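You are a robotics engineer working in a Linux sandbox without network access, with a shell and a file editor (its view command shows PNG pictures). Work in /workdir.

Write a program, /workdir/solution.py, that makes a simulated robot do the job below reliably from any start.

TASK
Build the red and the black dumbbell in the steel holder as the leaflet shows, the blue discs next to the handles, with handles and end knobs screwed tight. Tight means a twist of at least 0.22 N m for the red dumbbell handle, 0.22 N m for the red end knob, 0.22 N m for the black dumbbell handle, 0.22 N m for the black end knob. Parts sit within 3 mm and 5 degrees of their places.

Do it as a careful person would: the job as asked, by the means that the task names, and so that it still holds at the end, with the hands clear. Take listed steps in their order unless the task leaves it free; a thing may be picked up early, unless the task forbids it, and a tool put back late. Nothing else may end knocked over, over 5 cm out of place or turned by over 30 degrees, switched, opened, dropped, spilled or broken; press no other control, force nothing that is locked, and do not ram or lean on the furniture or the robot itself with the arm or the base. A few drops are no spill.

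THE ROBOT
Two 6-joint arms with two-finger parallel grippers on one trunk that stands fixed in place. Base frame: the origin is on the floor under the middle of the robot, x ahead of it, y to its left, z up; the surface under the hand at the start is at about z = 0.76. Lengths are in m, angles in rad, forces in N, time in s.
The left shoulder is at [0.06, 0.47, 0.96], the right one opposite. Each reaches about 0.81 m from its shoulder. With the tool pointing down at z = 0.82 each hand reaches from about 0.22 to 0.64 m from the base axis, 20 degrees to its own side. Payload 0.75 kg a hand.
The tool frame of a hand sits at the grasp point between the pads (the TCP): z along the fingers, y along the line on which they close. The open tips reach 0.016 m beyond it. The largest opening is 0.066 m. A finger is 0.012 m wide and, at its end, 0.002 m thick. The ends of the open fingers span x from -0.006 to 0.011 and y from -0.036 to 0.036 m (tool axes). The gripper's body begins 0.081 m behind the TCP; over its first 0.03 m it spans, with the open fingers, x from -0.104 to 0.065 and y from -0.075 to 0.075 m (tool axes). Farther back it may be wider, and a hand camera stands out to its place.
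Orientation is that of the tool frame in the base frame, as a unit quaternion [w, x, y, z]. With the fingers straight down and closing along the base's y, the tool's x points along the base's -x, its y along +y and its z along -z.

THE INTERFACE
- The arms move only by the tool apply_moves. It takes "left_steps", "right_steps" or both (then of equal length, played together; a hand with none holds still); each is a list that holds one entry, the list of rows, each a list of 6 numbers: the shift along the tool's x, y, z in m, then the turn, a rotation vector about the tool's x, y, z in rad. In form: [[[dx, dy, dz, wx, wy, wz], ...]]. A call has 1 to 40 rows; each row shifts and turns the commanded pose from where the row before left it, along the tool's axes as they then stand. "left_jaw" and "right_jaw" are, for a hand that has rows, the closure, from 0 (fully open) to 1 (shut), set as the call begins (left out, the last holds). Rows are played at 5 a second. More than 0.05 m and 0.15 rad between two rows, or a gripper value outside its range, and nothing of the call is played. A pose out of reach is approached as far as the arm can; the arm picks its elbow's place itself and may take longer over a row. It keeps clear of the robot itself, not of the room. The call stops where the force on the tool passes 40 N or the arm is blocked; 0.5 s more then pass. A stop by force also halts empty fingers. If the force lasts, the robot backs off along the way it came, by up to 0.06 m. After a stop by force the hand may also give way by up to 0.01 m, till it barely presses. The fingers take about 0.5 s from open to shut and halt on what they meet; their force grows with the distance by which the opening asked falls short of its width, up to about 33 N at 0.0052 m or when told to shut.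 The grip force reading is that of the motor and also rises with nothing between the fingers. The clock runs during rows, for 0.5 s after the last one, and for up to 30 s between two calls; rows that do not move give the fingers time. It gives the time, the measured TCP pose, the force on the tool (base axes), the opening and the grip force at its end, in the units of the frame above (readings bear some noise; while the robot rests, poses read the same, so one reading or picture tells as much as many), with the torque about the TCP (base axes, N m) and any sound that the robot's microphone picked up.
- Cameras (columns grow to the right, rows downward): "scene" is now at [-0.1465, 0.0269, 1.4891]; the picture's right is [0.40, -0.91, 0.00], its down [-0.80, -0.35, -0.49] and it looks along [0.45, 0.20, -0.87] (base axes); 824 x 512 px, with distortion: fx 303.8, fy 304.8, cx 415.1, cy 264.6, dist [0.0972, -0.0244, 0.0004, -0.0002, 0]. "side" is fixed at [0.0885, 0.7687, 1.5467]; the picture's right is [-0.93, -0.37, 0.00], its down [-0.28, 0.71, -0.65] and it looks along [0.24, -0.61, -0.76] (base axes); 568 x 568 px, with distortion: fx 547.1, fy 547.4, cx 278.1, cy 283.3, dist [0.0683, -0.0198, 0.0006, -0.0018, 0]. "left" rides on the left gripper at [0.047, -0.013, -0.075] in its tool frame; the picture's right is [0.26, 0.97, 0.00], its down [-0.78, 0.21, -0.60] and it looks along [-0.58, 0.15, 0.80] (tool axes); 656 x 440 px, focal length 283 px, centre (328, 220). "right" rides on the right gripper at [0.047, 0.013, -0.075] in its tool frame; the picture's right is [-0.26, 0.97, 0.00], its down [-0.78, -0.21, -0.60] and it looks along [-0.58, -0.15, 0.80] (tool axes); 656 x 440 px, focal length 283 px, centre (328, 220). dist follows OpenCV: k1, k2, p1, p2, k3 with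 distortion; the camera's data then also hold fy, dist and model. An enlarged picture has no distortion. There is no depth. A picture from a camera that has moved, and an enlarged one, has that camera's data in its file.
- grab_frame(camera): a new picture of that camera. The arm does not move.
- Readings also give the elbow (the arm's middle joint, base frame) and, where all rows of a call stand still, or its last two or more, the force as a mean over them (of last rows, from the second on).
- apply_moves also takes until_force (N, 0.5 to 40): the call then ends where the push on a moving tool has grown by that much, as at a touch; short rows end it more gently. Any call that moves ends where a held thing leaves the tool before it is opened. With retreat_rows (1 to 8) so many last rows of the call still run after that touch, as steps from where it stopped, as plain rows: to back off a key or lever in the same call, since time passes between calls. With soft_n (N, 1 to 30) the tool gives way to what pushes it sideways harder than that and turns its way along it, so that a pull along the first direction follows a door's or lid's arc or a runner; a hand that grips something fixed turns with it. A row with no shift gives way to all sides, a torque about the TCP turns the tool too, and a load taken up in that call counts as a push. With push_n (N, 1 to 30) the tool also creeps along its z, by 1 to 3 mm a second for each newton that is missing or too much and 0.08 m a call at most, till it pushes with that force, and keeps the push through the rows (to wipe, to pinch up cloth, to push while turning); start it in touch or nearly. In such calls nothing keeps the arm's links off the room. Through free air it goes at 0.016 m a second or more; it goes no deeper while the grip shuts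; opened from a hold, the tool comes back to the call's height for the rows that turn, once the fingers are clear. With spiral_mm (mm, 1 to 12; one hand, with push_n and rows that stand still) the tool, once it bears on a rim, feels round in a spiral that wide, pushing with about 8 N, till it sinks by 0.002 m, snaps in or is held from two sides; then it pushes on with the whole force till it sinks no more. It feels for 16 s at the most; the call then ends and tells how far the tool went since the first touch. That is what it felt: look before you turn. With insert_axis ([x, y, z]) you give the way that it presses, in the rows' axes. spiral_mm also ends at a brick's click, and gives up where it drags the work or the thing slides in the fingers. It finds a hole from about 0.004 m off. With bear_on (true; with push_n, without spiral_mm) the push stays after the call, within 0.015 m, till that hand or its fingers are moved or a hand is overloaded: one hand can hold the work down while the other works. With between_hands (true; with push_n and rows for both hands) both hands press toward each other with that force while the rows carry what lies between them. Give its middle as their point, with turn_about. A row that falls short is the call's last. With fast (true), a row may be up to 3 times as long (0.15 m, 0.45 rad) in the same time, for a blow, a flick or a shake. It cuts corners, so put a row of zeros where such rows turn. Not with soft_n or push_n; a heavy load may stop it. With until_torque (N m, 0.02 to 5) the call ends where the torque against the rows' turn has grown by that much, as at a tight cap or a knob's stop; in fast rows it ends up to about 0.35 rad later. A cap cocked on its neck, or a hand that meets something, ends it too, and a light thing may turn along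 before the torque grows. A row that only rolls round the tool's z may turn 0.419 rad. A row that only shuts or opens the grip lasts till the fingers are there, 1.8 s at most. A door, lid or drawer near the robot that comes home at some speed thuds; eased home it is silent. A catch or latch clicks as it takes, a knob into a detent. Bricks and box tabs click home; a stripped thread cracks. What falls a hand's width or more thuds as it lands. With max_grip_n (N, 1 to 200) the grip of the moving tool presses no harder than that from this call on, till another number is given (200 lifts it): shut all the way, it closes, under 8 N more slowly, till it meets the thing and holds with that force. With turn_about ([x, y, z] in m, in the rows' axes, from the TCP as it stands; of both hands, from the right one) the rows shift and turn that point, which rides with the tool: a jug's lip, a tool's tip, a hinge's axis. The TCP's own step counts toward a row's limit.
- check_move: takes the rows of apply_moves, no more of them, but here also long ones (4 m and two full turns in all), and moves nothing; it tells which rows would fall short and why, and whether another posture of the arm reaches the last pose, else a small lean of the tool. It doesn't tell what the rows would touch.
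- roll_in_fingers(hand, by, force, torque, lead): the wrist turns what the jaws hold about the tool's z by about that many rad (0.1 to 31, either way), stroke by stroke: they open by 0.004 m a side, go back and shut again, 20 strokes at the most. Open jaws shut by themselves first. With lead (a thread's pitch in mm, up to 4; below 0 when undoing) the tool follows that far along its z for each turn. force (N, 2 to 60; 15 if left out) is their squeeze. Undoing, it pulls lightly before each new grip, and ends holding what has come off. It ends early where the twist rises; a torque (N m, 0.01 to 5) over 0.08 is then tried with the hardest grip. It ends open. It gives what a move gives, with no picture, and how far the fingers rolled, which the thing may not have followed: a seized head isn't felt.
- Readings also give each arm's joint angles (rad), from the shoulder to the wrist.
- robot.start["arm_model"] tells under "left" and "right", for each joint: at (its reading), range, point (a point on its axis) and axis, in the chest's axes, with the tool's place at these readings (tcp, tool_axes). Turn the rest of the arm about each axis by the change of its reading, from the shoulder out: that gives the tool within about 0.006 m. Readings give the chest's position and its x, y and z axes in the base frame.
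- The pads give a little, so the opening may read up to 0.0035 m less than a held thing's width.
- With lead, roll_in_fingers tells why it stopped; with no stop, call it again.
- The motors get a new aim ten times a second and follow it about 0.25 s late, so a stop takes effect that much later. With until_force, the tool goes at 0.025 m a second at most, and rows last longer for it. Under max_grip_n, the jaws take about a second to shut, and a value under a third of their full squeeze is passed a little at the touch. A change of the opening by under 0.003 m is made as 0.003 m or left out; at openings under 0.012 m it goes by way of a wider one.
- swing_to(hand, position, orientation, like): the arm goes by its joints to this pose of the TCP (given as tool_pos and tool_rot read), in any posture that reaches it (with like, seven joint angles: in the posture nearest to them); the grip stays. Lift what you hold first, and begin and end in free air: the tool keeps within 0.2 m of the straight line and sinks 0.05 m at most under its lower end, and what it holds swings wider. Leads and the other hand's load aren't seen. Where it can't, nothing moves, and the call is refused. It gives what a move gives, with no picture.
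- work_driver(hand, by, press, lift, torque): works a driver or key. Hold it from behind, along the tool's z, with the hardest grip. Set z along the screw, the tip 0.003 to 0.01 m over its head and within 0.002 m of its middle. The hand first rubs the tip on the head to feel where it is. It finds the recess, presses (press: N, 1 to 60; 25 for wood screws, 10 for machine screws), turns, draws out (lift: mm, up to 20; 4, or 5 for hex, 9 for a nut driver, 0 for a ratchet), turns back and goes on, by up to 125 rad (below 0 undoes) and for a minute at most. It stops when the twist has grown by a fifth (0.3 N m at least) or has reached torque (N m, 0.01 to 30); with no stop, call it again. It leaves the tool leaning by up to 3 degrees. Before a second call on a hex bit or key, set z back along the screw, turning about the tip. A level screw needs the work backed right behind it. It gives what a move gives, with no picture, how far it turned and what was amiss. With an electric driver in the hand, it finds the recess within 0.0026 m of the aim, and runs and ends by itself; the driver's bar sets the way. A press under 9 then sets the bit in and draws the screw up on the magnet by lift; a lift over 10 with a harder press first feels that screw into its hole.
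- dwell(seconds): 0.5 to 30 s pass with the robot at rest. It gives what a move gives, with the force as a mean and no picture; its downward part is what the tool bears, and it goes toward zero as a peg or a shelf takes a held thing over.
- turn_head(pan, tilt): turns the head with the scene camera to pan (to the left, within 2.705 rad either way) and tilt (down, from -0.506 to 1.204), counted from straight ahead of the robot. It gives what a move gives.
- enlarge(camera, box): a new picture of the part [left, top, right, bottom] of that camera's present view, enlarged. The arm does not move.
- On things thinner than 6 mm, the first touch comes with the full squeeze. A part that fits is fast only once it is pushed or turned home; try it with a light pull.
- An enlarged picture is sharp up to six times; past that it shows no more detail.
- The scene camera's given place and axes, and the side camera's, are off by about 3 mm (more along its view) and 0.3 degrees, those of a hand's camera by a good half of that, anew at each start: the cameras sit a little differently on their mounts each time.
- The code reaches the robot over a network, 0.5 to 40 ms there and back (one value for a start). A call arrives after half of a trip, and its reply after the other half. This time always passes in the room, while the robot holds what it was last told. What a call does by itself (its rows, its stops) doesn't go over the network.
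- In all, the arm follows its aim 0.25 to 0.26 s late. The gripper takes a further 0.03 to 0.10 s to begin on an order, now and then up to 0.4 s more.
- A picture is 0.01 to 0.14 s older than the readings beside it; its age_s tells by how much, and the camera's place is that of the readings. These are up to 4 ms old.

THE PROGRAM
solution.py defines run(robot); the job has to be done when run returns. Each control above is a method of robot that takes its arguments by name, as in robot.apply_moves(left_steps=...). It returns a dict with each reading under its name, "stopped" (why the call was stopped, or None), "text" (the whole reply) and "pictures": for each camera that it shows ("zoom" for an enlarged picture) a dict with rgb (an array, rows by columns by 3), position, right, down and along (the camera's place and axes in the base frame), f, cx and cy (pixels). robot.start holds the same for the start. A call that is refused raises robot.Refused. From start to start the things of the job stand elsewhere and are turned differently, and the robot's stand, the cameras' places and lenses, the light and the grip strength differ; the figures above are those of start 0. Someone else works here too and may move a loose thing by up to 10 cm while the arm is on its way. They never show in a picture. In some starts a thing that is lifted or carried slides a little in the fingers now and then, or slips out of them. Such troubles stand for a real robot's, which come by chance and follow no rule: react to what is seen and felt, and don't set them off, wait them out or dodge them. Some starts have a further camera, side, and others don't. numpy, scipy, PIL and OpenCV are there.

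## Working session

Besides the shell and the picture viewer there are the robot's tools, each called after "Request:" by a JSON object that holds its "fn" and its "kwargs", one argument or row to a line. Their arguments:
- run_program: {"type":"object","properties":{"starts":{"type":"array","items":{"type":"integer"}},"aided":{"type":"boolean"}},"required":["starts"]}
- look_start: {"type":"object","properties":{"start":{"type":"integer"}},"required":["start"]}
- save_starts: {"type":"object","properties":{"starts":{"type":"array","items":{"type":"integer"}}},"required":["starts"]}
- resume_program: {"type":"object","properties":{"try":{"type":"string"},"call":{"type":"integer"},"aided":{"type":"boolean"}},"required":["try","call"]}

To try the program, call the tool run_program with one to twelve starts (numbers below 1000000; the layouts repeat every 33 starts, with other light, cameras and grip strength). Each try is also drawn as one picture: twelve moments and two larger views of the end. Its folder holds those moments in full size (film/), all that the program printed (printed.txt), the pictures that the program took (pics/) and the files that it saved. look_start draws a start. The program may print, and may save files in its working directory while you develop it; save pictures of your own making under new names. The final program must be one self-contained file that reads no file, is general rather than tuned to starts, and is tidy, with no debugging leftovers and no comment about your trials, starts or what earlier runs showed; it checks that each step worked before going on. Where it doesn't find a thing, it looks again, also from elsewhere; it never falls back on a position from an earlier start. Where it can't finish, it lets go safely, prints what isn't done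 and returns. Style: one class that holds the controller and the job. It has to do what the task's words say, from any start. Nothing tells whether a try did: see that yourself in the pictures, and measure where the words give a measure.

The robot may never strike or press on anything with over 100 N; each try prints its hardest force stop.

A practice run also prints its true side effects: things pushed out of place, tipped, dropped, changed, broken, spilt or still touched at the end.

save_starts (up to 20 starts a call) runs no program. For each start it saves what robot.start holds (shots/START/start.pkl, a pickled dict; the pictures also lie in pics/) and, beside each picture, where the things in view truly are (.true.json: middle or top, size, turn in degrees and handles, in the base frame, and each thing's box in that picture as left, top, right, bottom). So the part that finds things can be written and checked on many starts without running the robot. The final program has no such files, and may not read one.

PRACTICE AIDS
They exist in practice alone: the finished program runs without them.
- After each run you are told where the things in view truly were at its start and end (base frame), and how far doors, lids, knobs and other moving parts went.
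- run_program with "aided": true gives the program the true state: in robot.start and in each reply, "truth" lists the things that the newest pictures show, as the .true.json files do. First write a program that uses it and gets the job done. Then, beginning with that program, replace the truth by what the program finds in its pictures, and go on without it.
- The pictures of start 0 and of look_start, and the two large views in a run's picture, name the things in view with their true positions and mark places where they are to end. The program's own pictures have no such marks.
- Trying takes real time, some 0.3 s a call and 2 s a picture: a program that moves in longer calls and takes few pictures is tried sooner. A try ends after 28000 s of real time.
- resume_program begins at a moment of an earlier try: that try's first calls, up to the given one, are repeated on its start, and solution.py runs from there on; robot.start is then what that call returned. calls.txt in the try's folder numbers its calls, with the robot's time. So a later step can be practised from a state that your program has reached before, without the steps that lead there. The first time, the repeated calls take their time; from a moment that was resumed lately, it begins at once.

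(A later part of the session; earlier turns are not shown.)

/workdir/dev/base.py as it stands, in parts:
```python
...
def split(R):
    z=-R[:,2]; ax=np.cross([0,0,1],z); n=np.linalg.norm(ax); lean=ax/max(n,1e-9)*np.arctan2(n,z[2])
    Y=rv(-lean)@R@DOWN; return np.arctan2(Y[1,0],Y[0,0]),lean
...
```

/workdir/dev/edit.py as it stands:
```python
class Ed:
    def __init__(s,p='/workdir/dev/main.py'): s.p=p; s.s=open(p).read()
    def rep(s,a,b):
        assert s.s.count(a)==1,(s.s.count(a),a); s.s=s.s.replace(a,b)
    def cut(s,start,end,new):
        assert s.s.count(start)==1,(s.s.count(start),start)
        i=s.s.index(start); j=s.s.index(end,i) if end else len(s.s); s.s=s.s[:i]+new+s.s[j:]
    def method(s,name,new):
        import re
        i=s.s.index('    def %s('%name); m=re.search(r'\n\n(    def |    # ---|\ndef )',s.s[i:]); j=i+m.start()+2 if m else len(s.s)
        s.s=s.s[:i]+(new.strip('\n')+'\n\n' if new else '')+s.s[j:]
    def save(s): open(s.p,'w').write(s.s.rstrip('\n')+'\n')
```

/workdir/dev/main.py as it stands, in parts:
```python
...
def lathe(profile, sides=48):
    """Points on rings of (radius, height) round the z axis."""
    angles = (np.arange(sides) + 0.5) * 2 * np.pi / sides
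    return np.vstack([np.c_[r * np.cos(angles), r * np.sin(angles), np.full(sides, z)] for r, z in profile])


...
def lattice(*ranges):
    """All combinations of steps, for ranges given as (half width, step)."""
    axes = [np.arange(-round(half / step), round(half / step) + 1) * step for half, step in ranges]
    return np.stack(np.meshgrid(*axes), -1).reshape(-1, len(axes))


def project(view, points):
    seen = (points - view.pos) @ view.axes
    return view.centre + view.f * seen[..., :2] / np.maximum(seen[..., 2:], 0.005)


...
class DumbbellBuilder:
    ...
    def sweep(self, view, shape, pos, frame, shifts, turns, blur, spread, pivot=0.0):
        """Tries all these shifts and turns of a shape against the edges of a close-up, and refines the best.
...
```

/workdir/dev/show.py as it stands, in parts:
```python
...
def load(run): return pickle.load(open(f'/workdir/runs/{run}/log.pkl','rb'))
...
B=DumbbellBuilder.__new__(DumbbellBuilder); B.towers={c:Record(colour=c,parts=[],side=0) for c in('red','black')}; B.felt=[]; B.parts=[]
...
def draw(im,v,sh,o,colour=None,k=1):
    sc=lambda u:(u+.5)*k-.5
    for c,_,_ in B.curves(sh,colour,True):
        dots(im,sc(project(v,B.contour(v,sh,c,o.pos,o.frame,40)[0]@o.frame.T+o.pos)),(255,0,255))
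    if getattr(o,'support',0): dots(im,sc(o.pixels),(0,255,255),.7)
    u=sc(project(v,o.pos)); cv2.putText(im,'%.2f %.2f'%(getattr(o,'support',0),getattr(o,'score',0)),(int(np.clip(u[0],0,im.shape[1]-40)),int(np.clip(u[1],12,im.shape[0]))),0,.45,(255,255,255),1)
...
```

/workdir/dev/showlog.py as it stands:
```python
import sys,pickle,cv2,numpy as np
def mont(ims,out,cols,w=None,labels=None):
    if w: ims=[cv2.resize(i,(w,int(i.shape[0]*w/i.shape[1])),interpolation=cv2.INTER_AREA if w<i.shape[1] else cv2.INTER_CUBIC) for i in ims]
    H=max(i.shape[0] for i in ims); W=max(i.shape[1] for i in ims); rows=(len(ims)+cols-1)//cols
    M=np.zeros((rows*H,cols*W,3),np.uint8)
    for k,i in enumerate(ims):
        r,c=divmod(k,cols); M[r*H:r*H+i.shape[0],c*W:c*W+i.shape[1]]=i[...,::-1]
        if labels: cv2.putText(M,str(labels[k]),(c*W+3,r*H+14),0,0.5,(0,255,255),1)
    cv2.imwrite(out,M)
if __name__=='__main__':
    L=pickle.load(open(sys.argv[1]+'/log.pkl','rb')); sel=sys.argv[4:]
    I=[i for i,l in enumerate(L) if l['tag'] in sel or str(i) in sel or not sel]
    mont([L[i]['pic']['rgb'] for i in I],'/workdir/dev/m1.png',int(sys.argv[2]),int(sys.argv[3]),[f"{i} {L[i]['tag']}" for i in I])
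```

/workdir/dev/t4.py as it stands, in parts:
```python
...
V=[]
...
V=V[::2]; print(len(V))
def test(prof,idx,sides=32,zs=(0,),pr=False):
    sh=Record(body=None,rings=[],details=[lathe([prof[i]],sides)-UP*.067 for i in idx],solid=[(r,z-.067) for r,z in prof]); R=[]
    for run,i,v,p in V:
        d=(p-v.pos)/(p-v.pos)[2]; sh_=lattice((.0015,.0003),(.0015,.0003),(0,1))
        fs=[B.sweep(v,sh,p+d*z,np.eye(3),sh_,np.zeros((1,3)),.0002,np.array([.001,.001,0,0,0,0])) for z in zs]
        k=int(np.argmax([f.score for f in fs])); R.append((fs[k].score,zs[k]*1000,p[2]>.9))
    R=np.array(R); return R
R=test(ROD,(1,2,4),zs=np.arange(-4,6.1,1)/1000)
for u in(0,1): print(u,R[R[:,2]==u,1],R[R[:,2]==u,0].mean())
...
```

```bash
cd /workdir; python3 - <<'EOF'
import re
s=open('dev/t4.py').read()
s=s[:s.index("R=test(ROD")]+'''
def prof(x): rt,rc,zc,rs,zs,zt=x; return [(0.006, 0.0001),(rs,zs),(rc,zc),(rt,min(zt,.0669)),(rt,.067)]
x=np.array([.005,.006,.065,.0062,.054,.066]); step=np.array([.0001,.0001,.0004,.0001,.0006,.0006])
f=lambda x:test(prof(x),(1,2,4))[:,0].mean()
best=f(x)
for it in range(3):
    for k in range(6):
        for sg in(1,-1):
            while True:
                y=x.copy(); y[k]+=sg*step[k]; v=f(y)
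                if v>best+.0005: best,x=v,y
                else: break
    print(x*1000,best); step=step*.7
R=test(prof(x),(1,2,4),zs=np.arange(-4,6.1,1)/1000)
for u in(0,1): print(u,R[R[:,2]==u,1],R[R[:,2]==u,0].mean())
sh=Record(body=None,rings=[],details=[lathe([prof(x)[i]],32)-UP*.067 for i in (1,2,4)],solid=[(r,z-.067) for r,z in prof(x)]); ims=[]
for run,i,v,p in V[::3][:12]:
    o=B.sweep(v,sh,p,np.eye(3),lattice((.0015,.0003),(.0015,.0003),(0,1)),np.zeros((1,3)),.0002,np.array([.001,.001,0,0,0,0])); im=v.image.astype(np.uint8); o.support=0; draw(im,v,sh,o)
    u=np.clip(project(v,o.pos-UP*.005).astype(int),[170,170],[486,270]); ims.append(im[u[1]-170:u[1]+170,u[0]-170:u[0]+170].copy())
mont(ims,'dev/m1.png',4,440)
'''
open('dev/t4.py','w').write(s)
EOF
time python3 dev/t4.py
```

```text
39
[ 5.   6.1 64.6  6.2 54.  66. ] 0.7477577911699594
[ 5.   6.1 64.6  6.2 54.  66. ] 0.7477577911699594
[ 4.95  6.1  64.6   6.15 53.71 66.  ] 0.7504028314310026
0 [-2.  0.  0. -2. -2.  0. -2.  1.  0.  1. -1.  2.  0. -1.  2.  0.  3.  0.  0.  1.  6.] 0.7737248294402332
1 [ 0. -1. -2.  0. -1.  0.  2.  1.  0.  1.  2.  1.  1.  0. -2.  1.  2.  0.] 0.7439822166030342
real	1m46.399s
user	1m45.:00s
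sys	0m0.479s
```

View /workdir/dev/m1.png

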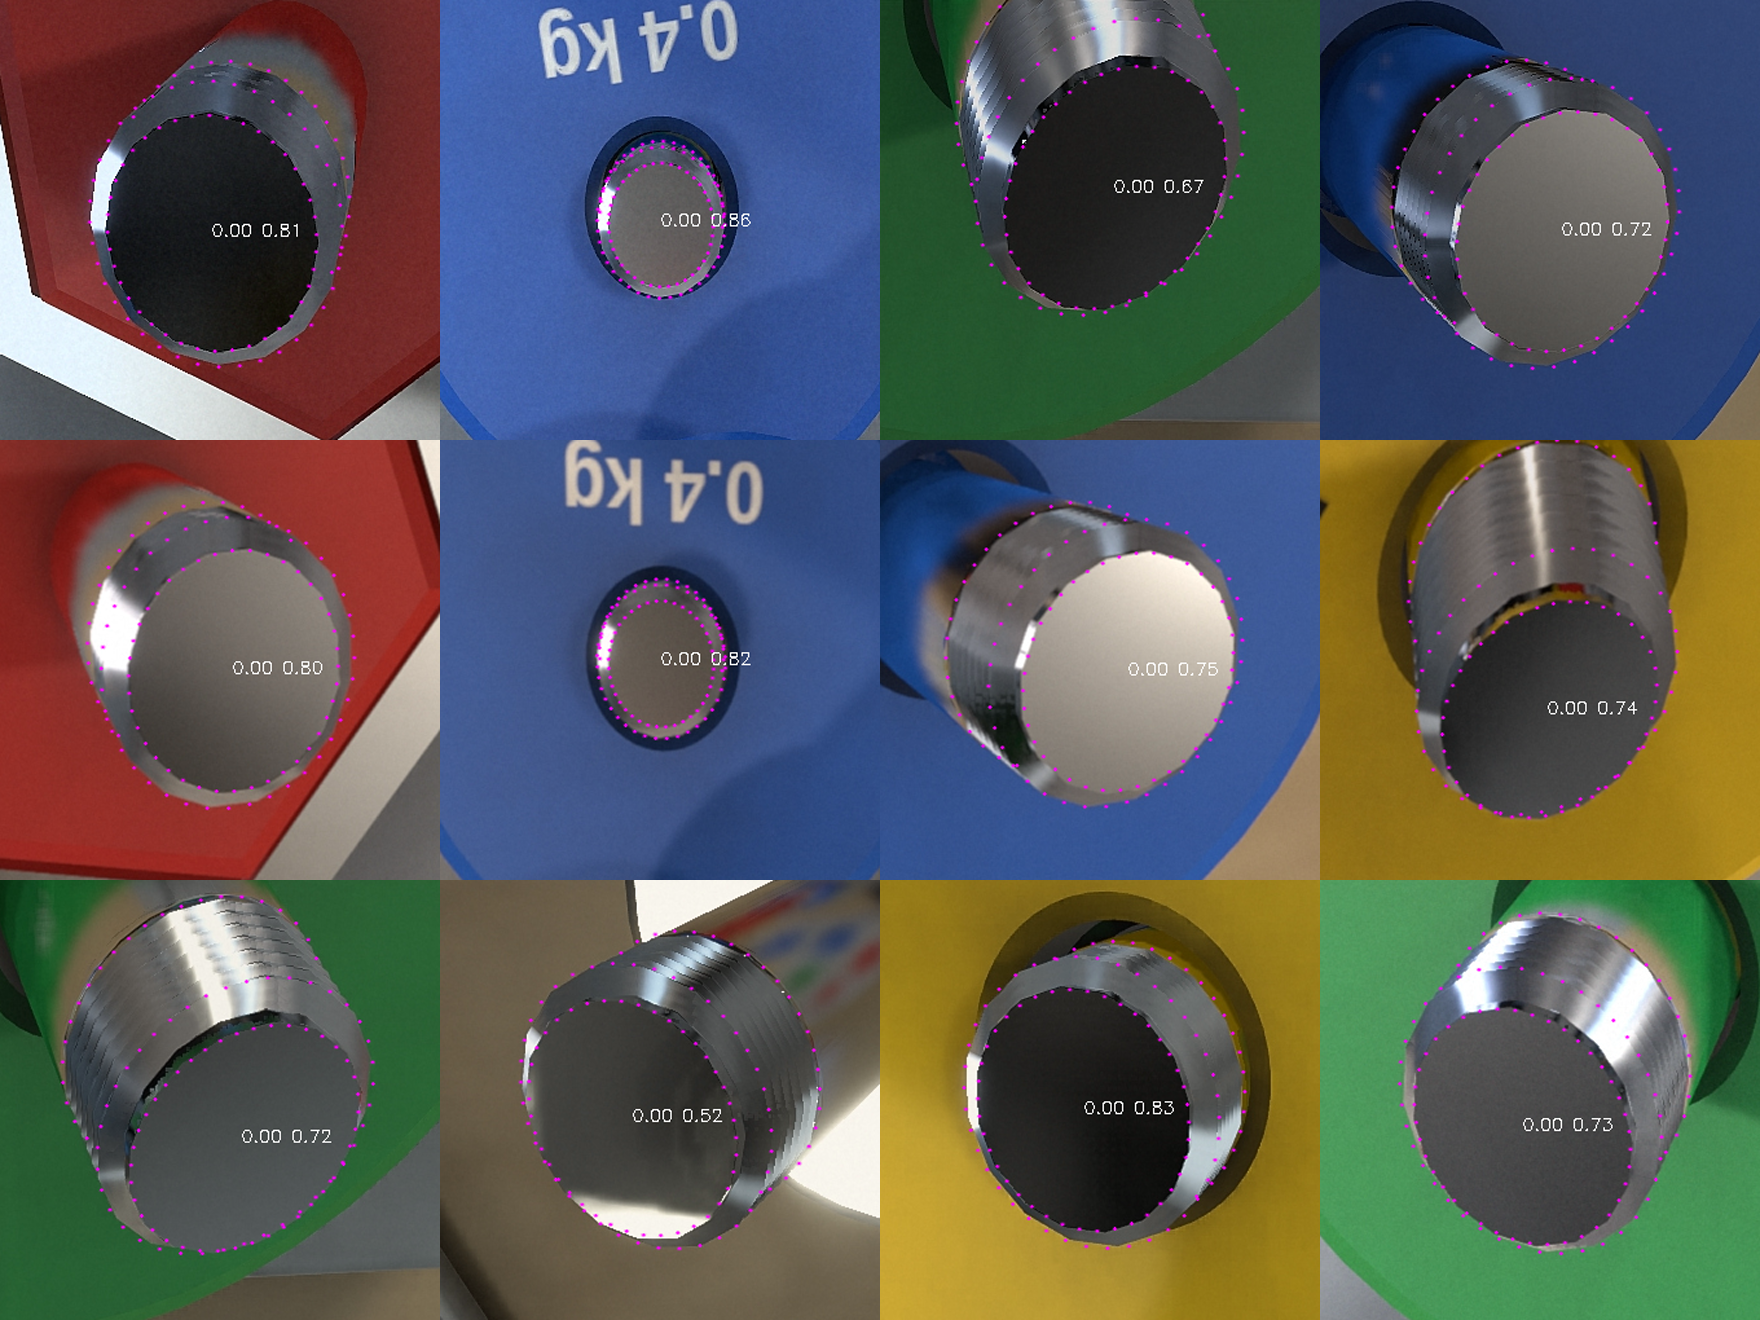

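```bash
cd /workdir; python3 - <<'EOF'
import sys; sys.path.insert(0,'dev')
from edit import Ed
e=Ed()
e.rep("ROD = [(0.006, 0.0001), (0.0061, 0.055), (0.0059, 0.0643), (0.0049, 0.065), (0.0049, 0.067)]","ROD = [(0.006, 0.0001), (0.00615, 0.0537), (0.00605, 0.0646), (0.005, 0.066), (0.005, 0.067)]")
e.save()
EOF
python3 dev/t3.py 027_start19 027_start2 | cut -c1-200
```

```text
9 10 10 9 9 10 10 10 10 10 10 8 10 9 6 9 10 5 10 10 027_start19 103 tip 0.57 old 0.46 [0.95 0.03 0.  ]
027_start19 hold scores min 0.78 med 0.90
10 5 9 7 10 9 10 7 10 10 10 9 10 10 9 7 10 9 8 10 027_start2 hold scores min 0.76 med 0.90
```

Request:
{"fn": "run_program", "kwargs": {
  "starts": [0,2],
  "aided": true
}}

```text
start 0: the program ran to its end; ended at 2271 s after 888 calls; force stops 0; side effects: none; picture: runs/028_start0/film.png
truly, at the start (base frame, m): steel dumbbell holder middle [0.366, 0.149, 0.77], turned 8.0 degrees; red dumbbell end middle [0.441, 0.45, 0.809], turned -87.0 degrees; small weight disc middle [0.277, 0.53, 0.771], turned -87.0 degrees; middle weight disc middle [0.365, -0.115, 0.773], turned -90.0 degrees; large weight disc middle [0.365, 0.358, 0.774], turned -87.0 degrees; large weight disc middle [0.285, -0.027, 0.774], turned -90.0 degrees; middle weight disc middle [0.285, -0.203, 0.773], turned -90.0 degrees; small weight disc middle [0.281, 0.442, 0.771], turned -87.0 degrees; black dumbbell end middle [0.445, -0.115, 0.809], turned -90.0 degrees; small weight disc middle [0.365, -0.203, 0.771], turned -90.0 degrees; middle weight disc middle [0.361, 0.446, 0.773], turned -87.0 degrees; large weight disc middle [0.285, 0.354, 0.774], turned -87.0 degrees; large weight disc middle [0.285, -0.115, 0.774], turned -90.0 degrees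; middle weight disc middle [0.357, 0.534, 0.773], turned -87.0 degrees; small weight disc middle [0.365, -0.027, 0.771], turned -90.0 degrees; red dumbbell handle middle [0.437, 0.538, 0.86], turned -87.0 degrees
truly, at the end (base frame, m): steel dumbbell holder middle [0.366, 0.149, 0.77], turned 8.0 degrees; red dumbbell end middle [0.423, 0.157, 0.817], turned -55.0 degrees; small weight disc middle [0.423, 0.157, 0.801], turned -146.0 degrees; middle weight disc middle [0.308, 0.14, 1.0], turned -106.0 degrees; large weight disc middle [0.423, 0.157, 0.837], turned -111.0 degrees; large weight disc middle [0.308, 0.141, 0.981], turned -80.0 degrees; middle weight disc middle [0.309, 0.14, 0.818], turned -67.0 degrees; small weight disc middle [0.423, 0.157, 1.016], turned -123.0 degrees; black dumbbell end middle [0.308, 0.141, 0.817], turned -115.0 degrees; small weight disc middle [0.308, 0.141, 1.016], turned -56.0 degrees; middle weight disc middle [0.423, 0.157, 0.818], turned -112.0 degrees; large weight disc middle [0.423, 0.157, 0.981], turned -103.0 degrees; large weight disc middle [0.308, 0.141, 0.837], turned -81.0 degrees; middle weight disc middle [0.423, 0.157, 1.0], turned -146.0 degrees; small weight disc middle [0.308, 0.141, 0.801], turned -106.0 degrees; red dumbbell handle middle [0.423, 0.157, 0.943], turned -157.0 degrees
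now the measured one']
     plumb 45 lag 0.3 [-1.56  1.01]
    locate red knob True 0.88 moved [ 0.24 -0.2   0.3 ] err None tilt 0 None p 123
#761 t=1889 17 black knob
   pick right black knob lean 8 roll 11 cost 0.5
    locate black knob True 0.87 moved [ 0.07  0.72 -0.05] err None tilt 0 None p 124
     align 2 [ 0.1   0.56 -1.74] [-0.11  0.14 -0.14]
     plumb -21 lag 1.7 [0.43 0.05]
     plumb 35 lag -5.6 [-1.12 -2.22]
    gap 0.0416
    hold True 0.86 [ 3.64 -0.13 20.07] d [-0.39 -0.14 -0.08] [0.17 0.12 0.  ] err None tilt 1.1 None p 125
    hold True 0.87 [ 3.64 -0.15 20.11] d [ 0.01 -0.02  0.04] [0.04 0.01 0.  ] err None tilt 1.2 None p 126
     align 2 [-0.85 -1.08 -0.8 ] [-0.32 -0.02  0.05]
     plumb -12 lag 0.4 [-0.18 -1.23]
     plumb 38 lag -5.0 [-0.44 -1.91]
   set_down black knob [285.96 -72.74 764.  ]
   pick left black knob lean 8 roll 8 cost 0.5
    locate black knob True 0.81 moved [-1.32 -1.97 -0.32] err None tilt 0 None p 127
     align 4 [ 0.57 -0.81  0.34] [-0.26 -0.12 -0.03]
     plumb -23 lag -1.3 [-1.21  2.85]
     plumb 35 lag -5.3 [ 0.16 -1.03]
    gap 0.0416
    hold True 0.86 [ 1.02  0.08 17.9 ] d [-0.55  0.06 -0.04] [-0.02 -0.12  0.  ] err None tilt 0.0 None p 128
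    tip 0.80 [0.12 0.07 0.  ] p 129
    hold True 0.84 [ 1.03  0.08 17.86] d [ 0.01  0.   -0.03] [0.03 0.   0.  ] err None tilt 0.8 None p 130
     align 4 [-0.55 -0.    0.45] [ 0.09 -0.08  0.08]
     plumb -12 lag 4.1 [ 0.7  -0.82]
     plumb 45 lag -1.8 [-0.87  0.68]
    locate black knob True 0.87 moved [-0.05 -0.33  0.06] err None tilt 0 None p 131
     align 3 [0.07 0.32 0.31] [-0.2   0.03  0.16]
     align 2 [0.47 0.31 1.1 ] [ 0.05  0.01 -0.2 ]
     align 3 [ 0.37 -0.51 -1.34] [ 0.11 -0.06  0.13]
     align 5 [ 0.58  0.61 -0.15] [ 0.44  0.27 -0.05]
     align 1 [0.68 0.1  0.34] [-0.12 -0.32  0.1 ]
     align 2 [-0.11  0.61 -1.52] [ 0.19  0.34 -0.31]
     align 1 [-0.82  0.38 -1.1 ] [ 0.11 -0.06  0.51]
     align 5 [-0.51  0.8  -1.24] [0.43 0.43 0.01]
   >> 877 ['stopped in row 26 (left hand): the torque grew by the amount asked; the commanded pose is now the measured one']
     align 1 [-0.1 -0.2  0.3] [-0.47 -0.17  0.49]
   >> 882 ['stopped in row 3 (left hand): the torque grew by the amount asked; the commanded pose is now the measured one']
     plumb 46 lag -0.8 [-1.36  0.93]
    locate black knob True 0.92 moved [-0.18 -0.01  0.45] err None tilt 0 None p 132
Both dumbbells are built, with handles and knobs tight.
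   let_go 886 p 133
END 888 cpu 59 [9, 9]

start 2: the program ran to its end; ended at 2284 s after 909 calls; force stops 0; side effects: none; picture: runs/028_start2/film.png
truly, at the start (base frame, m): steel dumbbell holder middle [0.393, 0.188, 0.77], turned -19.0 degrees; red dumbbell end middle [0.442, 0.43, 0.809], turned -94.0 degrees; small weight disc middle [0.288, 0.529, 0.771], turned -94.0 degrees; middle weight disc middle [0.365, -0.115, 0.773], turned -90.0 degrees; large weight disc middle [0.356, 0.347, 0.774], turned -94.0 degrees; large weight disc middle [0.285, -0.027, 0.774], turned -90.0 degrees; middle weight disc middle [0.285, -0.203, 0.773], turned -90.0 degrees; small weight disc middle [0.282, 0.441, 0.771], turned -94.0 degrees; black dumbbell end middle [0.451, -0.138, 0.809], turned -1.0 degrees; small weight disc middle [0.365, -0.203, 0.771], turned -90.0 degrees; middle weight disc middle [0.362, 0.435, 0.773], turned -94.0 degrees; large weight disc middle [0.276, 0.353, 0.774], turned -94.0 degrees; large weight disc middle [0.285, -0.115, 0.774], turned -90.0 degrees; middle weight disc middle [0.368, 0.523, 0.773], turned -94.0 degrees; small weight disc middle [0.365, -0.027, 0.771], turned -90.0 degrees; red dumbbell handle middle [0.448, 0.517, 0.86], turned -94.0 degrees
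truly, at the end (base frame, m): steel dumbbell holder middle [0.393, 0.188, 0.77], turned -19.0 degrees; red dumbbell end middle [0.338, 0.207, 0.817], turned -22.0 degrees; small weight disc middle [0.338, 0.206, 0.801], turned -148.0 degrees; middle weight disc middle [0.447, 0.169, 1.0], turned -116.0 degrees; large weight disc middle [0.337, 0.207, 0.837], turned -124.0 degrees; large weight disc middle [0.447, 0.169, 0.981], turned -63.0 degrees; middle weight disc middle [0.448, 0.169, 0.818], turned -50.0 degrees; small weight disc middle [0.338, 0.207, 1.016], turned -128.0 degrees; black dumbbell end middle [0.448, 0.169, 0.817], turned -22.0 degrees; small weight disc middle [0.447, 0.17, 1.016], turned -108.0 degrees; middle weight disc middle [0.338, 0.206, 0.818], turned -99.0 degrees; large weight disc middle [0.338, 0.207, 0.981], turned -123.0 degrees; large weight disc middle [0.447, 0.17, 0.837], turned -67.0 degrees; middle weight disc middle [0.338, 0.207, 1.0], turned -147.0 degrees; small weight disc middle [0.448, 0.169, 0.801], turned -92.0 degrees; red dumbbell handle middle [0.338, 0.207, 0.943], turned -160.0 degrees
knob True 0.91 moved [ 0.43  0.69 -0.13] err None tilt 0 None p 125
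#785 t=1918 17 black knob
   pick right black knob lean 8 roll 12 cost 0.5
    locate black knob True 0.84 moved [-1.05 -1.03  0.01] err None tilt 0 None p 126
     align 3 [ 0.38 -0.22 -2.  ] [ 0.05 -0.03 -0.13]
     plumb -21 lag 7.6 [1.33 0.93]
     plumb -11 lag 7.0 [-0.08  0.09]
     plumb -10 lag 4.7 [-0.99 -1.19]
     plumb 35 lag -2.4 [-0.58 -0.8 ]
    gap 0.0415
    hold True 0.86 [ 3.23 -0.44 17.29] d [-0.22 -0.48 -0.29] [ 0.3  -0.07 -0.  ] err None tilt 0.6 None p 127
    hold True 0.85 [ 3.26 -0.41 17.28] d [ 0.02  0.02 -0.02] [-0.06  0.04 -0.  ] err None tilt 1.5 None p 128
     align 1 [-0.05 -1.18 -2.05] [-0.3  -0.02 -0.14]
     plumb -11 lag 0.7 [ 0.06 -0.49]
     plumb 39 lag -11.0 [ 7.   -6.07]
   set_down black knob [275.17  73.56 760.  ]
   pick left black knob lean 0 roll 10 cost 0.1
    locate black knob True 0.85 moved [ 0.   -1.52 -0.5 ] err None tilt 0 None p 129
     align 1 [ 0.02 -0.29 -2.13] [-0.13  0.23 -0.36]
     plumb -21 lag 0.2 [0.14 0.07]
     plumb 35 lag -5.0 [-1.19  1.54]
    gap 0.0415
    hold True 0.82 [ 2.09  0.04 19.18] d [ 0.44 -0.01 -0.02] [ 0.06 -0.04  0.  ] err None tilt 0.6 None p 130
    tip 0.72 [0.21 0.02 0.  ] p 131
    hold True 0.77 [ 2.07  0.03 19.16] d [-0.02 -0.   -0.02] [-0.01 -0.09 -0.  ] err None tilt 9.6 None p 132
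     align 5 [0.28 0.51 0.75] [-0.23 -0.15  0.23]
     plumb -13 lag 4.4 [-0.58  0.05]
     plumb 38 lag 5.0 [ 0.34 -0.63]
    locate black knob True 0.87 moved [ 0.1  -0.15  0.3 ] err None tilt 0 None p 133
     align 3 [ 0.63 -0.17 -2.15] [0.07 0.17 0.1 ]
     align 2 [ 0.31 -0.15  2.25] [-0.22 -0.46  0.28]
     align 2 [ 0.81  0.2  -1.9 ] [0.21 0.21 0.02]
     align 2 [-0.01 -0.24 -2.54] [0.22 0.22 0.12]
     align 3 [0.2  0.09 0.94] [0.06 0.18 0.13]
     align 2 [ 0.17  0.32 -1.91] [-0.01  0.1   0.56]
     align 3 [-0.23 -0.58 -1.04] [ 0.05  0.19 -0.06]
     align 1 [ 0.06 -0.19  0.1 ] [-0.04 -0.15  0.4 ]
   >> 897 ['stopped in row 26 (left hand): the torque grew by the amount asked; the commanded pose is now the measured one']
     align 2 [ 0.67 -0.18  0.28] [0.07 0.07 0.62]
   >> 903 ['stopped in row 3 (left hand): the torque grew by the amount asked; the commanded pose is now the measured one']
     plumb 46 lag 1.7 [-0.75  0.22]
    locate black knob True 0.88 moved [-0.06  0.28  0.01] err None tilt 0 None p 134
Both dumbbells are built, with handles and knobs tight.
   let_go 907 p 135
END 909 cpu 64 [9, 9]
```

```bash
cd /workdir; cat > dev/stats.py <<'EOF'
import sys,re,glob,numpy as np
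np.set_printoptions(precision=1,suppress=True,linewidth=200)
num=lambda s:[float(x) for x in re.findall(r'-?\d+\.?\d*(?:e-?\d+)?',s)]
for f in sorted(sum((glob.glob(f'/workdir/runs/{a}*/printed.txt') for a in sys.argv[1:]),[])):
    print('==',f.split('/')[-2]); step='';lift=0;first=False;prev=''; last=''
    def out(*a):
        global last
        print(step if step!=last else '   ',*a); last=step
    for l in open(f):
        l=l.rstrip()
        if l.startswith('#'): step=l
        if l.strip().startswith('pick'): lift+=1; first=True; pk=l.strip()
        m=re.match(r'\s+hold (\w+) (\S+) \[(.*?)\] d \[(.*?)\] \[(.*?)\]',l)
        if m:
            d,r=np.array(num(m[4])),np.array(num(m[5]))
            if m[1]=='False' or float(m[2])<.65 or np.linalg.norm(d)>(3 if first else 1) or np.linalg.norm(r)>(2.5 if first else 1): out('lift',lift,'first' if first else 'later','hold',m[1],m[2],d,r,l[l.rindex('p'):])
            first=False
        m=re.match(r'\s+locate (.*) (True|False) (\S+) moved \[(.*?)\]',l)
        if m and (m[2]=='False' or float(m[3])<.65 or np.linalg.norm(num(m[4]))>6): out(l.strip()[:130])
        m=re.match(r'\s+tip (\S+) (.*) p',l)
        if m and (float(m[1])<.5 or np.linalg.norm(num(m[2]))>3.5): out(l.strip())
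        m=re.match(r'\s+plumb (-\d+) lag (\S+) (.*)',l)
        if m and (abs(float(m[2]))>7 or np.linalg.norm(num(m[3]))>3.5): out('|',prev.strip()[:40],'|',l.strip())
        if l.strip().startswith(('ERROR','END','Trace','!','Trouble','Giving','Not done','inspect','stand_up','review')): out(l[:200])
        if '>>' in l and 'torque grew' not in l: out(l[:200])
        prev=l
EOF
python3 dev/stats.py 028
```

```text
== 028_start0
#511 t=1230 12 red green | plumb -13 lag -4.7 [ 0.77 -0.28] | plumb -35 lag 33.6 [-0.32  0.54]
#543 t=1310 13 black green lift 18 later hold True 0.87 [ 0.2 -0.   4.2] [ 0.2 -1.5 -0. ] p 103
#761 t=1889 17 black knob END 888 cpu 59 [9, 9]
== 028_start2
#74 t=165 1 black end lift 2 later hold True 0.86 [-0.8 -0.6 -0.3] [ 1.8 -2.2  0.5] p 28
    | plumb -10 lag 6.7 [0.4  1.61] | plumb -10 lag 7.3 [-0.   -0.29]
    | plumb -10 lag 7.3 [-0.   -0.29] | plumb -10 lag 8.0 [0.  0.2]
#152 t=334 3 black yellow | plumb -14 lag 6.8 [ 2.08 -1.67] | plumb -10 lag 9.6 [ 0.3  -0.19]
    | plumb -10 lag 9.6 [ 0.3  -0.19] | plumb -13 lag 12.3 [ 0.51 -0.48]
    lift 5 later hold True 0.91 [ 1.6  0.2 -0.4] [-1.4 12.  -0.1] p 44
#508 t=1216 11 black blue | align 6 [ 0.47 -0.12  0.34] [ 0.04 -0.19 | plumb -12 lag -7.6 [ 0.61 -0.54]
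#612 t=1456 14 red yellow | plumb -13 lag -1.0 [-0.53 -0.25] | plumb -22 lag 16.2 [ 1.51 -0.9 ]
#635 t=1503 15 black yellow | plumb -12 lag -2.1 [ 0.82 -0.28] | plumb -20 lag 11.2 [-0.71  0.24]
#785 t=1918 17 black knob | align 3 [ 0.38 -0.22 -2.  ] [ 0.05 -0.03 | plumb -21 lag 7.6 [1.33 0.93]
    END 909 cpu 64 [9, 9]
```

View /workdir/runs/028_start2/film.png

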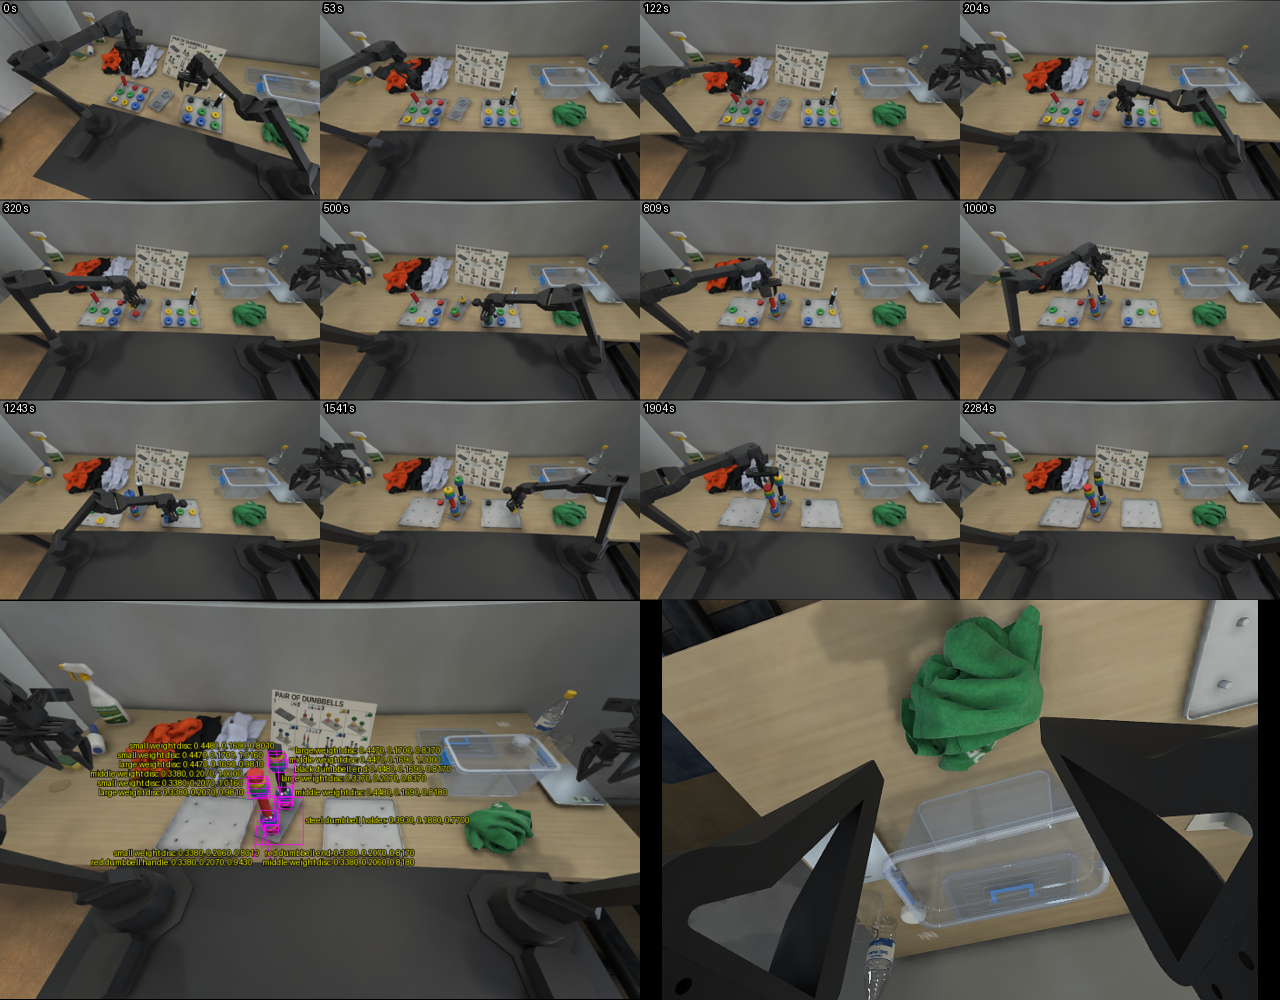

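```bash
cd /workdir; ls -l --time-style=full-iso runs/028_start0 runs/028_start2 | cut -c30-; for r in runs/027_*; do echo $r $(stat -c %y $r/film.png); done; ls -l --time-style=full-iso runs/028_start0/pics | sed -n '2p;$p'; grep -A16 "#511 " runs/028_start0/printed.txt; grep -A32 "#152 " runs/028_start2/printed.txt;  grep -A14 "#612 " runs/028_start2/printed.txt
```

```text
1145 1970-01-01 00:00:00.000000000 +0000 calls.txt
4096 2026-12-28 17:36:33.134031503 +0000 film
0150 1970-01-01 00:00:00.000000000 +0000 film.png
1190 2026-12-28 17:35:43.126029394 +0000 log.pkl
2288 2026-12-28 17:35:42.991144915 +0000 pics
3291 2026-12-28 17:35:43.146790896 +0000 printed.txt
  91 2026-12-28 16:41:18.505860835 +0000 solution.py
1529 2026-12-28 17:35:43.146790896 +0000 states.pkl



1655 1970-01-01 00:00:00.000000000 +0000 calls.txt
4096 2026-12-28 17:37:03.446032781 +0000 film
9029 1970-01-01 00:00:00.000000000 +0000 film.png
8114 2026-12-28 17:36:14.674030724 +0000 log.pkl
2288 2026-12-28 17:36:14.577379897 +0000 pics
3892 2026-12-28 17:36:14.688318456 +0000 printed.txt
  91 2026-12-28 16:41:18.333352881 +0000 solution.py
8787 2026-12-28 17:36:14.688318456 +0000 states.pkl
runs/027_start0 1970-01-01 00:00:00.000000000 +0000
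runs/027_start1 1970-01-01 00:00:00.000000000 +0000
runs/027_start19 1970-01-01 00:00:00.000000000 +0000
runs/027_start2 1970-01-01 00:00:00.000000000 +0000
runs/027_start24 1970-01-01 00:00:00.000000000 +0000
runs/027_start4 1970-01-01 00:00:00.000000000 +0000
-rw-r--r-- 1 agent agent    197 1970-01-01 00:00:00.000000000 +0000 000_left.json
-rw-r--r-- 1 agent agent 666537 1970-01-01 00:00:00.000000000 +0000 955_zoom.png
#511 t=1230 12 red green
   pick left green disc of the red dumbbell lean 0 roll 0 cost 0.0
    locate green disc of the red dumbbell True 0.88 moved [ 0.07  0.55 -0.54] err [ 1.3   0.32 -0.79] tilt 0 0 p 92
     align 6 [-0.06  0.01  1.22] [ 0.08 -0.3   0.29]
     plumb -21 lag 0.8 [ 0.37 -0.49]
     plumb 35 lag -1.0 [-1.32  0.43]
    gap 0.0525
    hold True 0.90 [ 1.68  0.15 18.58] d [0.32 0.15 0.03] [ 0.13 -0.51 -0.  ] err [ 0.61  0.29 -0.79] tilt 0.2 0 p 93
    tip 0.76 [ 0.69 -0.25  0.  ] p 94
    hold True 0.90 [ 1.68  0.14 18.59] d [-0.   -0.01  0.01] [ 0.06 -0.03  0.  ] err [ 0.71 -0.13  0.54] tilt 4.9 5 p 95
     align 7 [ 0.   -0.54  0.98] [-0.19 -0.14 -0.16]
     plumb -13 lag -4.7 [ 0.77 -0.28]
     plumb -35 lag 33.6 [-0.32  0.54]
     plumb 60 lag -1.6 [-0.27  0.16]
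    locate green disc of the red dumbbell True 0.93 moved [ 0.37 -0.19  0.33] err [0.75 0.22 0.08] tilt 0 0 p 96
#543 t=1310 13 black green
   pick right green disc of the black dumbbell lean 0 roll 0 cost 0.1
#152 t=334 3 black yellow
   pick left yellow disc of the black dumbbell lean 0 roll 15 cost 0.5
    locate yellow disc of the black dumbbell True 0.94 moved [-0.06 -0.13 -0.15] err [ 2.1  -8.14  0.35] tilt 0 0 p 39
     align 5 [ 0.33  0.88 -1.49] [0.24 0.2  0.08]
     plumb -16 lag 5.2 [ 0.3 -0.5]
     plumb -8 lag 3.7 [-0.31 -0.15]
     plumb 35 lag -1.2 [-0.56  0.53]
    gap 0.047
    hold True 0.92 [ 2.12  0.13 18.78] d [0.03 0.15 0.15] [-0.26  0.06  0.  ] err [ 1.92 -8.19  0.01] tilt 0.1 0 p 40
    tip 0.70 [ 0.27 -0.46  0.  ] p 41
    hold True 0.92 [ 2.1   0.09 18.76] d [-0.02 -0.04 -0.02] [0.1  0.04 0.  ] err [ 0.31 -6.55 -0.04] tilt 1.2 1 p 42
     align 3 [-0.32  0.03  1.62] [ 0.03 -0.05 -0.05]
     plumb -14 lag 6.8 [ 2.08 -1.67]
     plumb -10 lag 9.6 [ 0.3  -0.19]
     plumb -13 lag 12.3 [ 0.51 -0.48]
     plumb 22 lag -7.1 [-3.23  2.73]
    tip 0.71 [0.03 0.48 0.  ] p 43
    hold True 0.91 [ 3.74  0.28 18.32] d [ 1.64  0.19 -0.44] [-1.44 12.04 -0.06] err [ 1.26 -7.76  0.35] tilt 11.0 11 p 44
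     align 4 [-0.69 -0.1   1.62] [-0.23 -0.14  0.13]
     plumb -14 lag 0.4 [-0.11 -0.22]
     plumb -60 lag 1.3 [0.14 0.11]
     plumb 32 lag -6.5 [-0.81  0.22]
    locate yellow disc of the black dumbbell True 0.94 moved [-0.6   0.06 -0.56] err [ 0.72 -7.64  0.44] tilt 0 0 p 45
#192 t=420 4 red green
   pick left green disc of the red dumbbell lean 0 roll -30 cost 0.1
    locate green disc of the red dumbbell True 0.92 moved [ 0.53  0.37 -0.66] err [ 0.26 -7.63 -0.91] tilt 0 0 p 46
     align 2 [0.21 0.16 0.31] [0.11 0.04 0.02]
     plumb -20 lag 0.0 [0.27 0.1 ]
     plumb 35 lag -1.9 [-0.78 -1.1 ]
    gap 0.053
    hold True 0.91 [ 1.79  0.09 17.92] d [0.09 0.11 0.09] [-0.01  0.01 -0.  ] err [ 0.85 -8.07 -0.92] tilt 0.5 0 p 47
    tip 0.77 [-0.2   0.51  0.  ] p 48
    hold True 0.92 [ 1.79  0.07 17.94] d [-0.   -0.02  0.01] [ 0.04  0.02 -0.  ] err [ 1.45 -7.4   0.22] tilt 0.8 1 p 49
#612 t=1456 14 red yellow
   pick left yellow disc of the red dumbbell lean 0 roll 0 cost 0.0
    locate yellow disc of the red dumbbell True 0.92 moved [-0.11  0.06 -0.53] err [-0.1  -8.4  -0.03] tilt 0 0 p 107
     align 2 [-0.29  0.23 -0.22] [-0.04 -0.07  0.09]
     plumb -17 lag 0.6 [0.37 0.38]
     plumb 35 lag 1.8 [ 0.62 -0.85]
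    gap 0.0473
    hold True 0.92 [ 1.38  0.03 18.86] d [-0.26  0.05  0.36] [-0.02  0.08 -0.  ] err [-0.08 -8.49 -0.55] tilt 0.2 0 p 108
    tip 0.79 [ 0.33 -0.15  0.  ] p 109
    hold True 0.91 [ 1.34  0.02 18.77] d [-0.04 -0.01 -0.09] [-0.01 -0.26  0.  ] err [-0.12 -8.23 -0.36] tilt 0.6 1 p 110
     align 2 [ 0.2  -0.12  1.  ] [-0.06 -0.04 -0.02]
     plumb -13 lag -1.0 [-0.53 -0.25]
     plumb -22 lag 16.2 [ 1.51 -0.9 ]
     plumb 33 lag -1.7 [-0.53 -0.62]
    locate yellow disc of the red dumbbell True 0.96 moved [-0.01 -0.42  0.43] err [ 0.93 -8.36  0.43] tilt 0 0 p 111
```

```bash
cd /workdir; python3 - <<'EOF'
import sys; sys.path.insert(0,'dev')
from show import *
M=load('027_start24')['moves']
for m in M[-9:]: print(m['n'],m['by'],m['by2'],m['arm'],m['pose'][0]*1000,m['held'],m['gap'],'%.1f'%m['t'])
M=load('028_start0')['moves']
for m in M:
    if 543<m['n']<575: print(m['n'],m['by'],m['by2'],m['arm'],m['pose'][0]*1000,m['held'],m['gap'],'%.1f'%m['t'])
EOF
tail -8 runs/027_start24/printed.txt; python3 dev/stats.py 027 | grep -E "==|hold"
```

```text
113 align align left [283.46 -25.88 872.02] None 0.066 256.3
114 align align left [283.56 -26.07 873.59] None 0.066 259.4
115 align align left [283.11 -23.87 873.29] None 0.066 262.6
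116 align align left [284.85 -27.11 878.1 ] None 0.066 265.7
117 align align left [285.07 -26.41 877.38] None 0.066 268.8
118 follow plumb left [285.51 -27.03 869.91] None 0.066 270.5
119 set_jaw pick left [285.41 -27.02 869.09] None 0.0112 271.8
120 follow plumb left [284.79 -24.86 897.5 ] end 0.0112 275.2
122 follow travel left [389.26  58.91 939.25] None 0.0 277.1
544 follow travel left [ 296.47  602.78 1091.78] None 0.066 1315.9
545 follow travel right [ 361.49 -123.33  820.57] None 0.0653 1320.9
547 follow glide right [ 368.08 -112.46  814.82] None 0.0653 1322.0
548 follow glide right [ 368.85 -110.56  813.27] None 0.0653 1322.9
549 align align right [ 367.38 -114.23  798.65] None 0.0653 1326.0
550 align align right [ 367.79 -113.74  800.92] None 0.0653 1329.2
551 align align right [ 368.57 -112.92  801.56] None 0.0653 1332.3
552 follow plumb right [ 368.98 -112.63  782.68] None 0.0653 1335.1
553 shut_hand pick right [ 368.98 -112.64  782.58] None 0.0535 1336.2
554 follow plumb right [ 366.91 -115.05  812.87] green 0.0535 1339.4
556 follow travel right [327.04 -26.61 821.13] green 0.0535 1341.7
558 follow glide right [330.73 -23.89 811.9 ] green 0.0535 1342.9
559 align align right [327.69 -26.15 793.69] green 0.0535 1346.1
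560 follow plumb right [328.6  -25.38 782.31] green 0.0535 1348.4
561 release set_down right [328.59 -25.36 782.14] green 0.0535 1349.8
562 open_hand release right [327.2  -27.27 780.31] None 0.0657 1350.9
563 follow plumb right [326.34 -29.25 805.69] None 0.0657 1352.9
564 follow travel right [ 295.84 -605.39 1090.13] None 0.0657 1358.7
565 follow travel left [323.59 -16.79 822.56] None 0.066 1366.9
567 follow glide left [324.14 -23.7  816.68] None 0.066 1368.0
568 follow glide left [328.51 -32.   812.35] None 0.066 1368.9
569 align align left [328.13 -29.51 796.49] None 0.066 1372.1
570 align align left [328.15 -29.68 798.66] None 0.066 1375.2
571 follow plumb left [329.05 -30.8  784.69] None 0.066 1377.8
572 follow plumb left [328.45 -30.1  780.45] None 0.066 1378.9
573 shut_hand pick left [329.14 -31.   780.19] None 0.0528 1380.0
574 follow plumb left [327.47 -28.84 810.81] green 0.0528 1383.4
     align 7 [ 0.77 -0.41  1.48] [-0.1  -0.03  0.05]
     plumb -9 lag 2.0 [ 0.45 -0.62]
     plumb 35 lag -6.6 [-0.62  2.16]
    gap 0.0112
    hold True 0.88 [ 2.68  0.09 84.99] d [-0.6   0.09 -0.18] [ 0.09 -0.1  -1.12] err [-1.34  1.99 -0.96] 1
   >> 122 ['stopped in row 7 (left hand): the held thing left the tool; the commanded pose is now the measured one']
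ERROR 122 the black end slipped out of the left hand
END 125 cpu 21 [1, 0]
== 027_start0Traceback (most recent call last):
  File "/workdir/dev/stats.py", line 16, in <module>
    if m[1]=='False' or float(m[2])<.65 or np.linalg.norm(d)>(3 if first else 1) or np.linalg.norm(r)>(2.5 if first else 1): out('lift',lift,'first' if first else 'later','hold',m[1],m[2],d,r,l[l.rindex('p'):])
                                                                                                                                                                                                  ~~~~~~~~^^^^^
ValueError: substring not found
```

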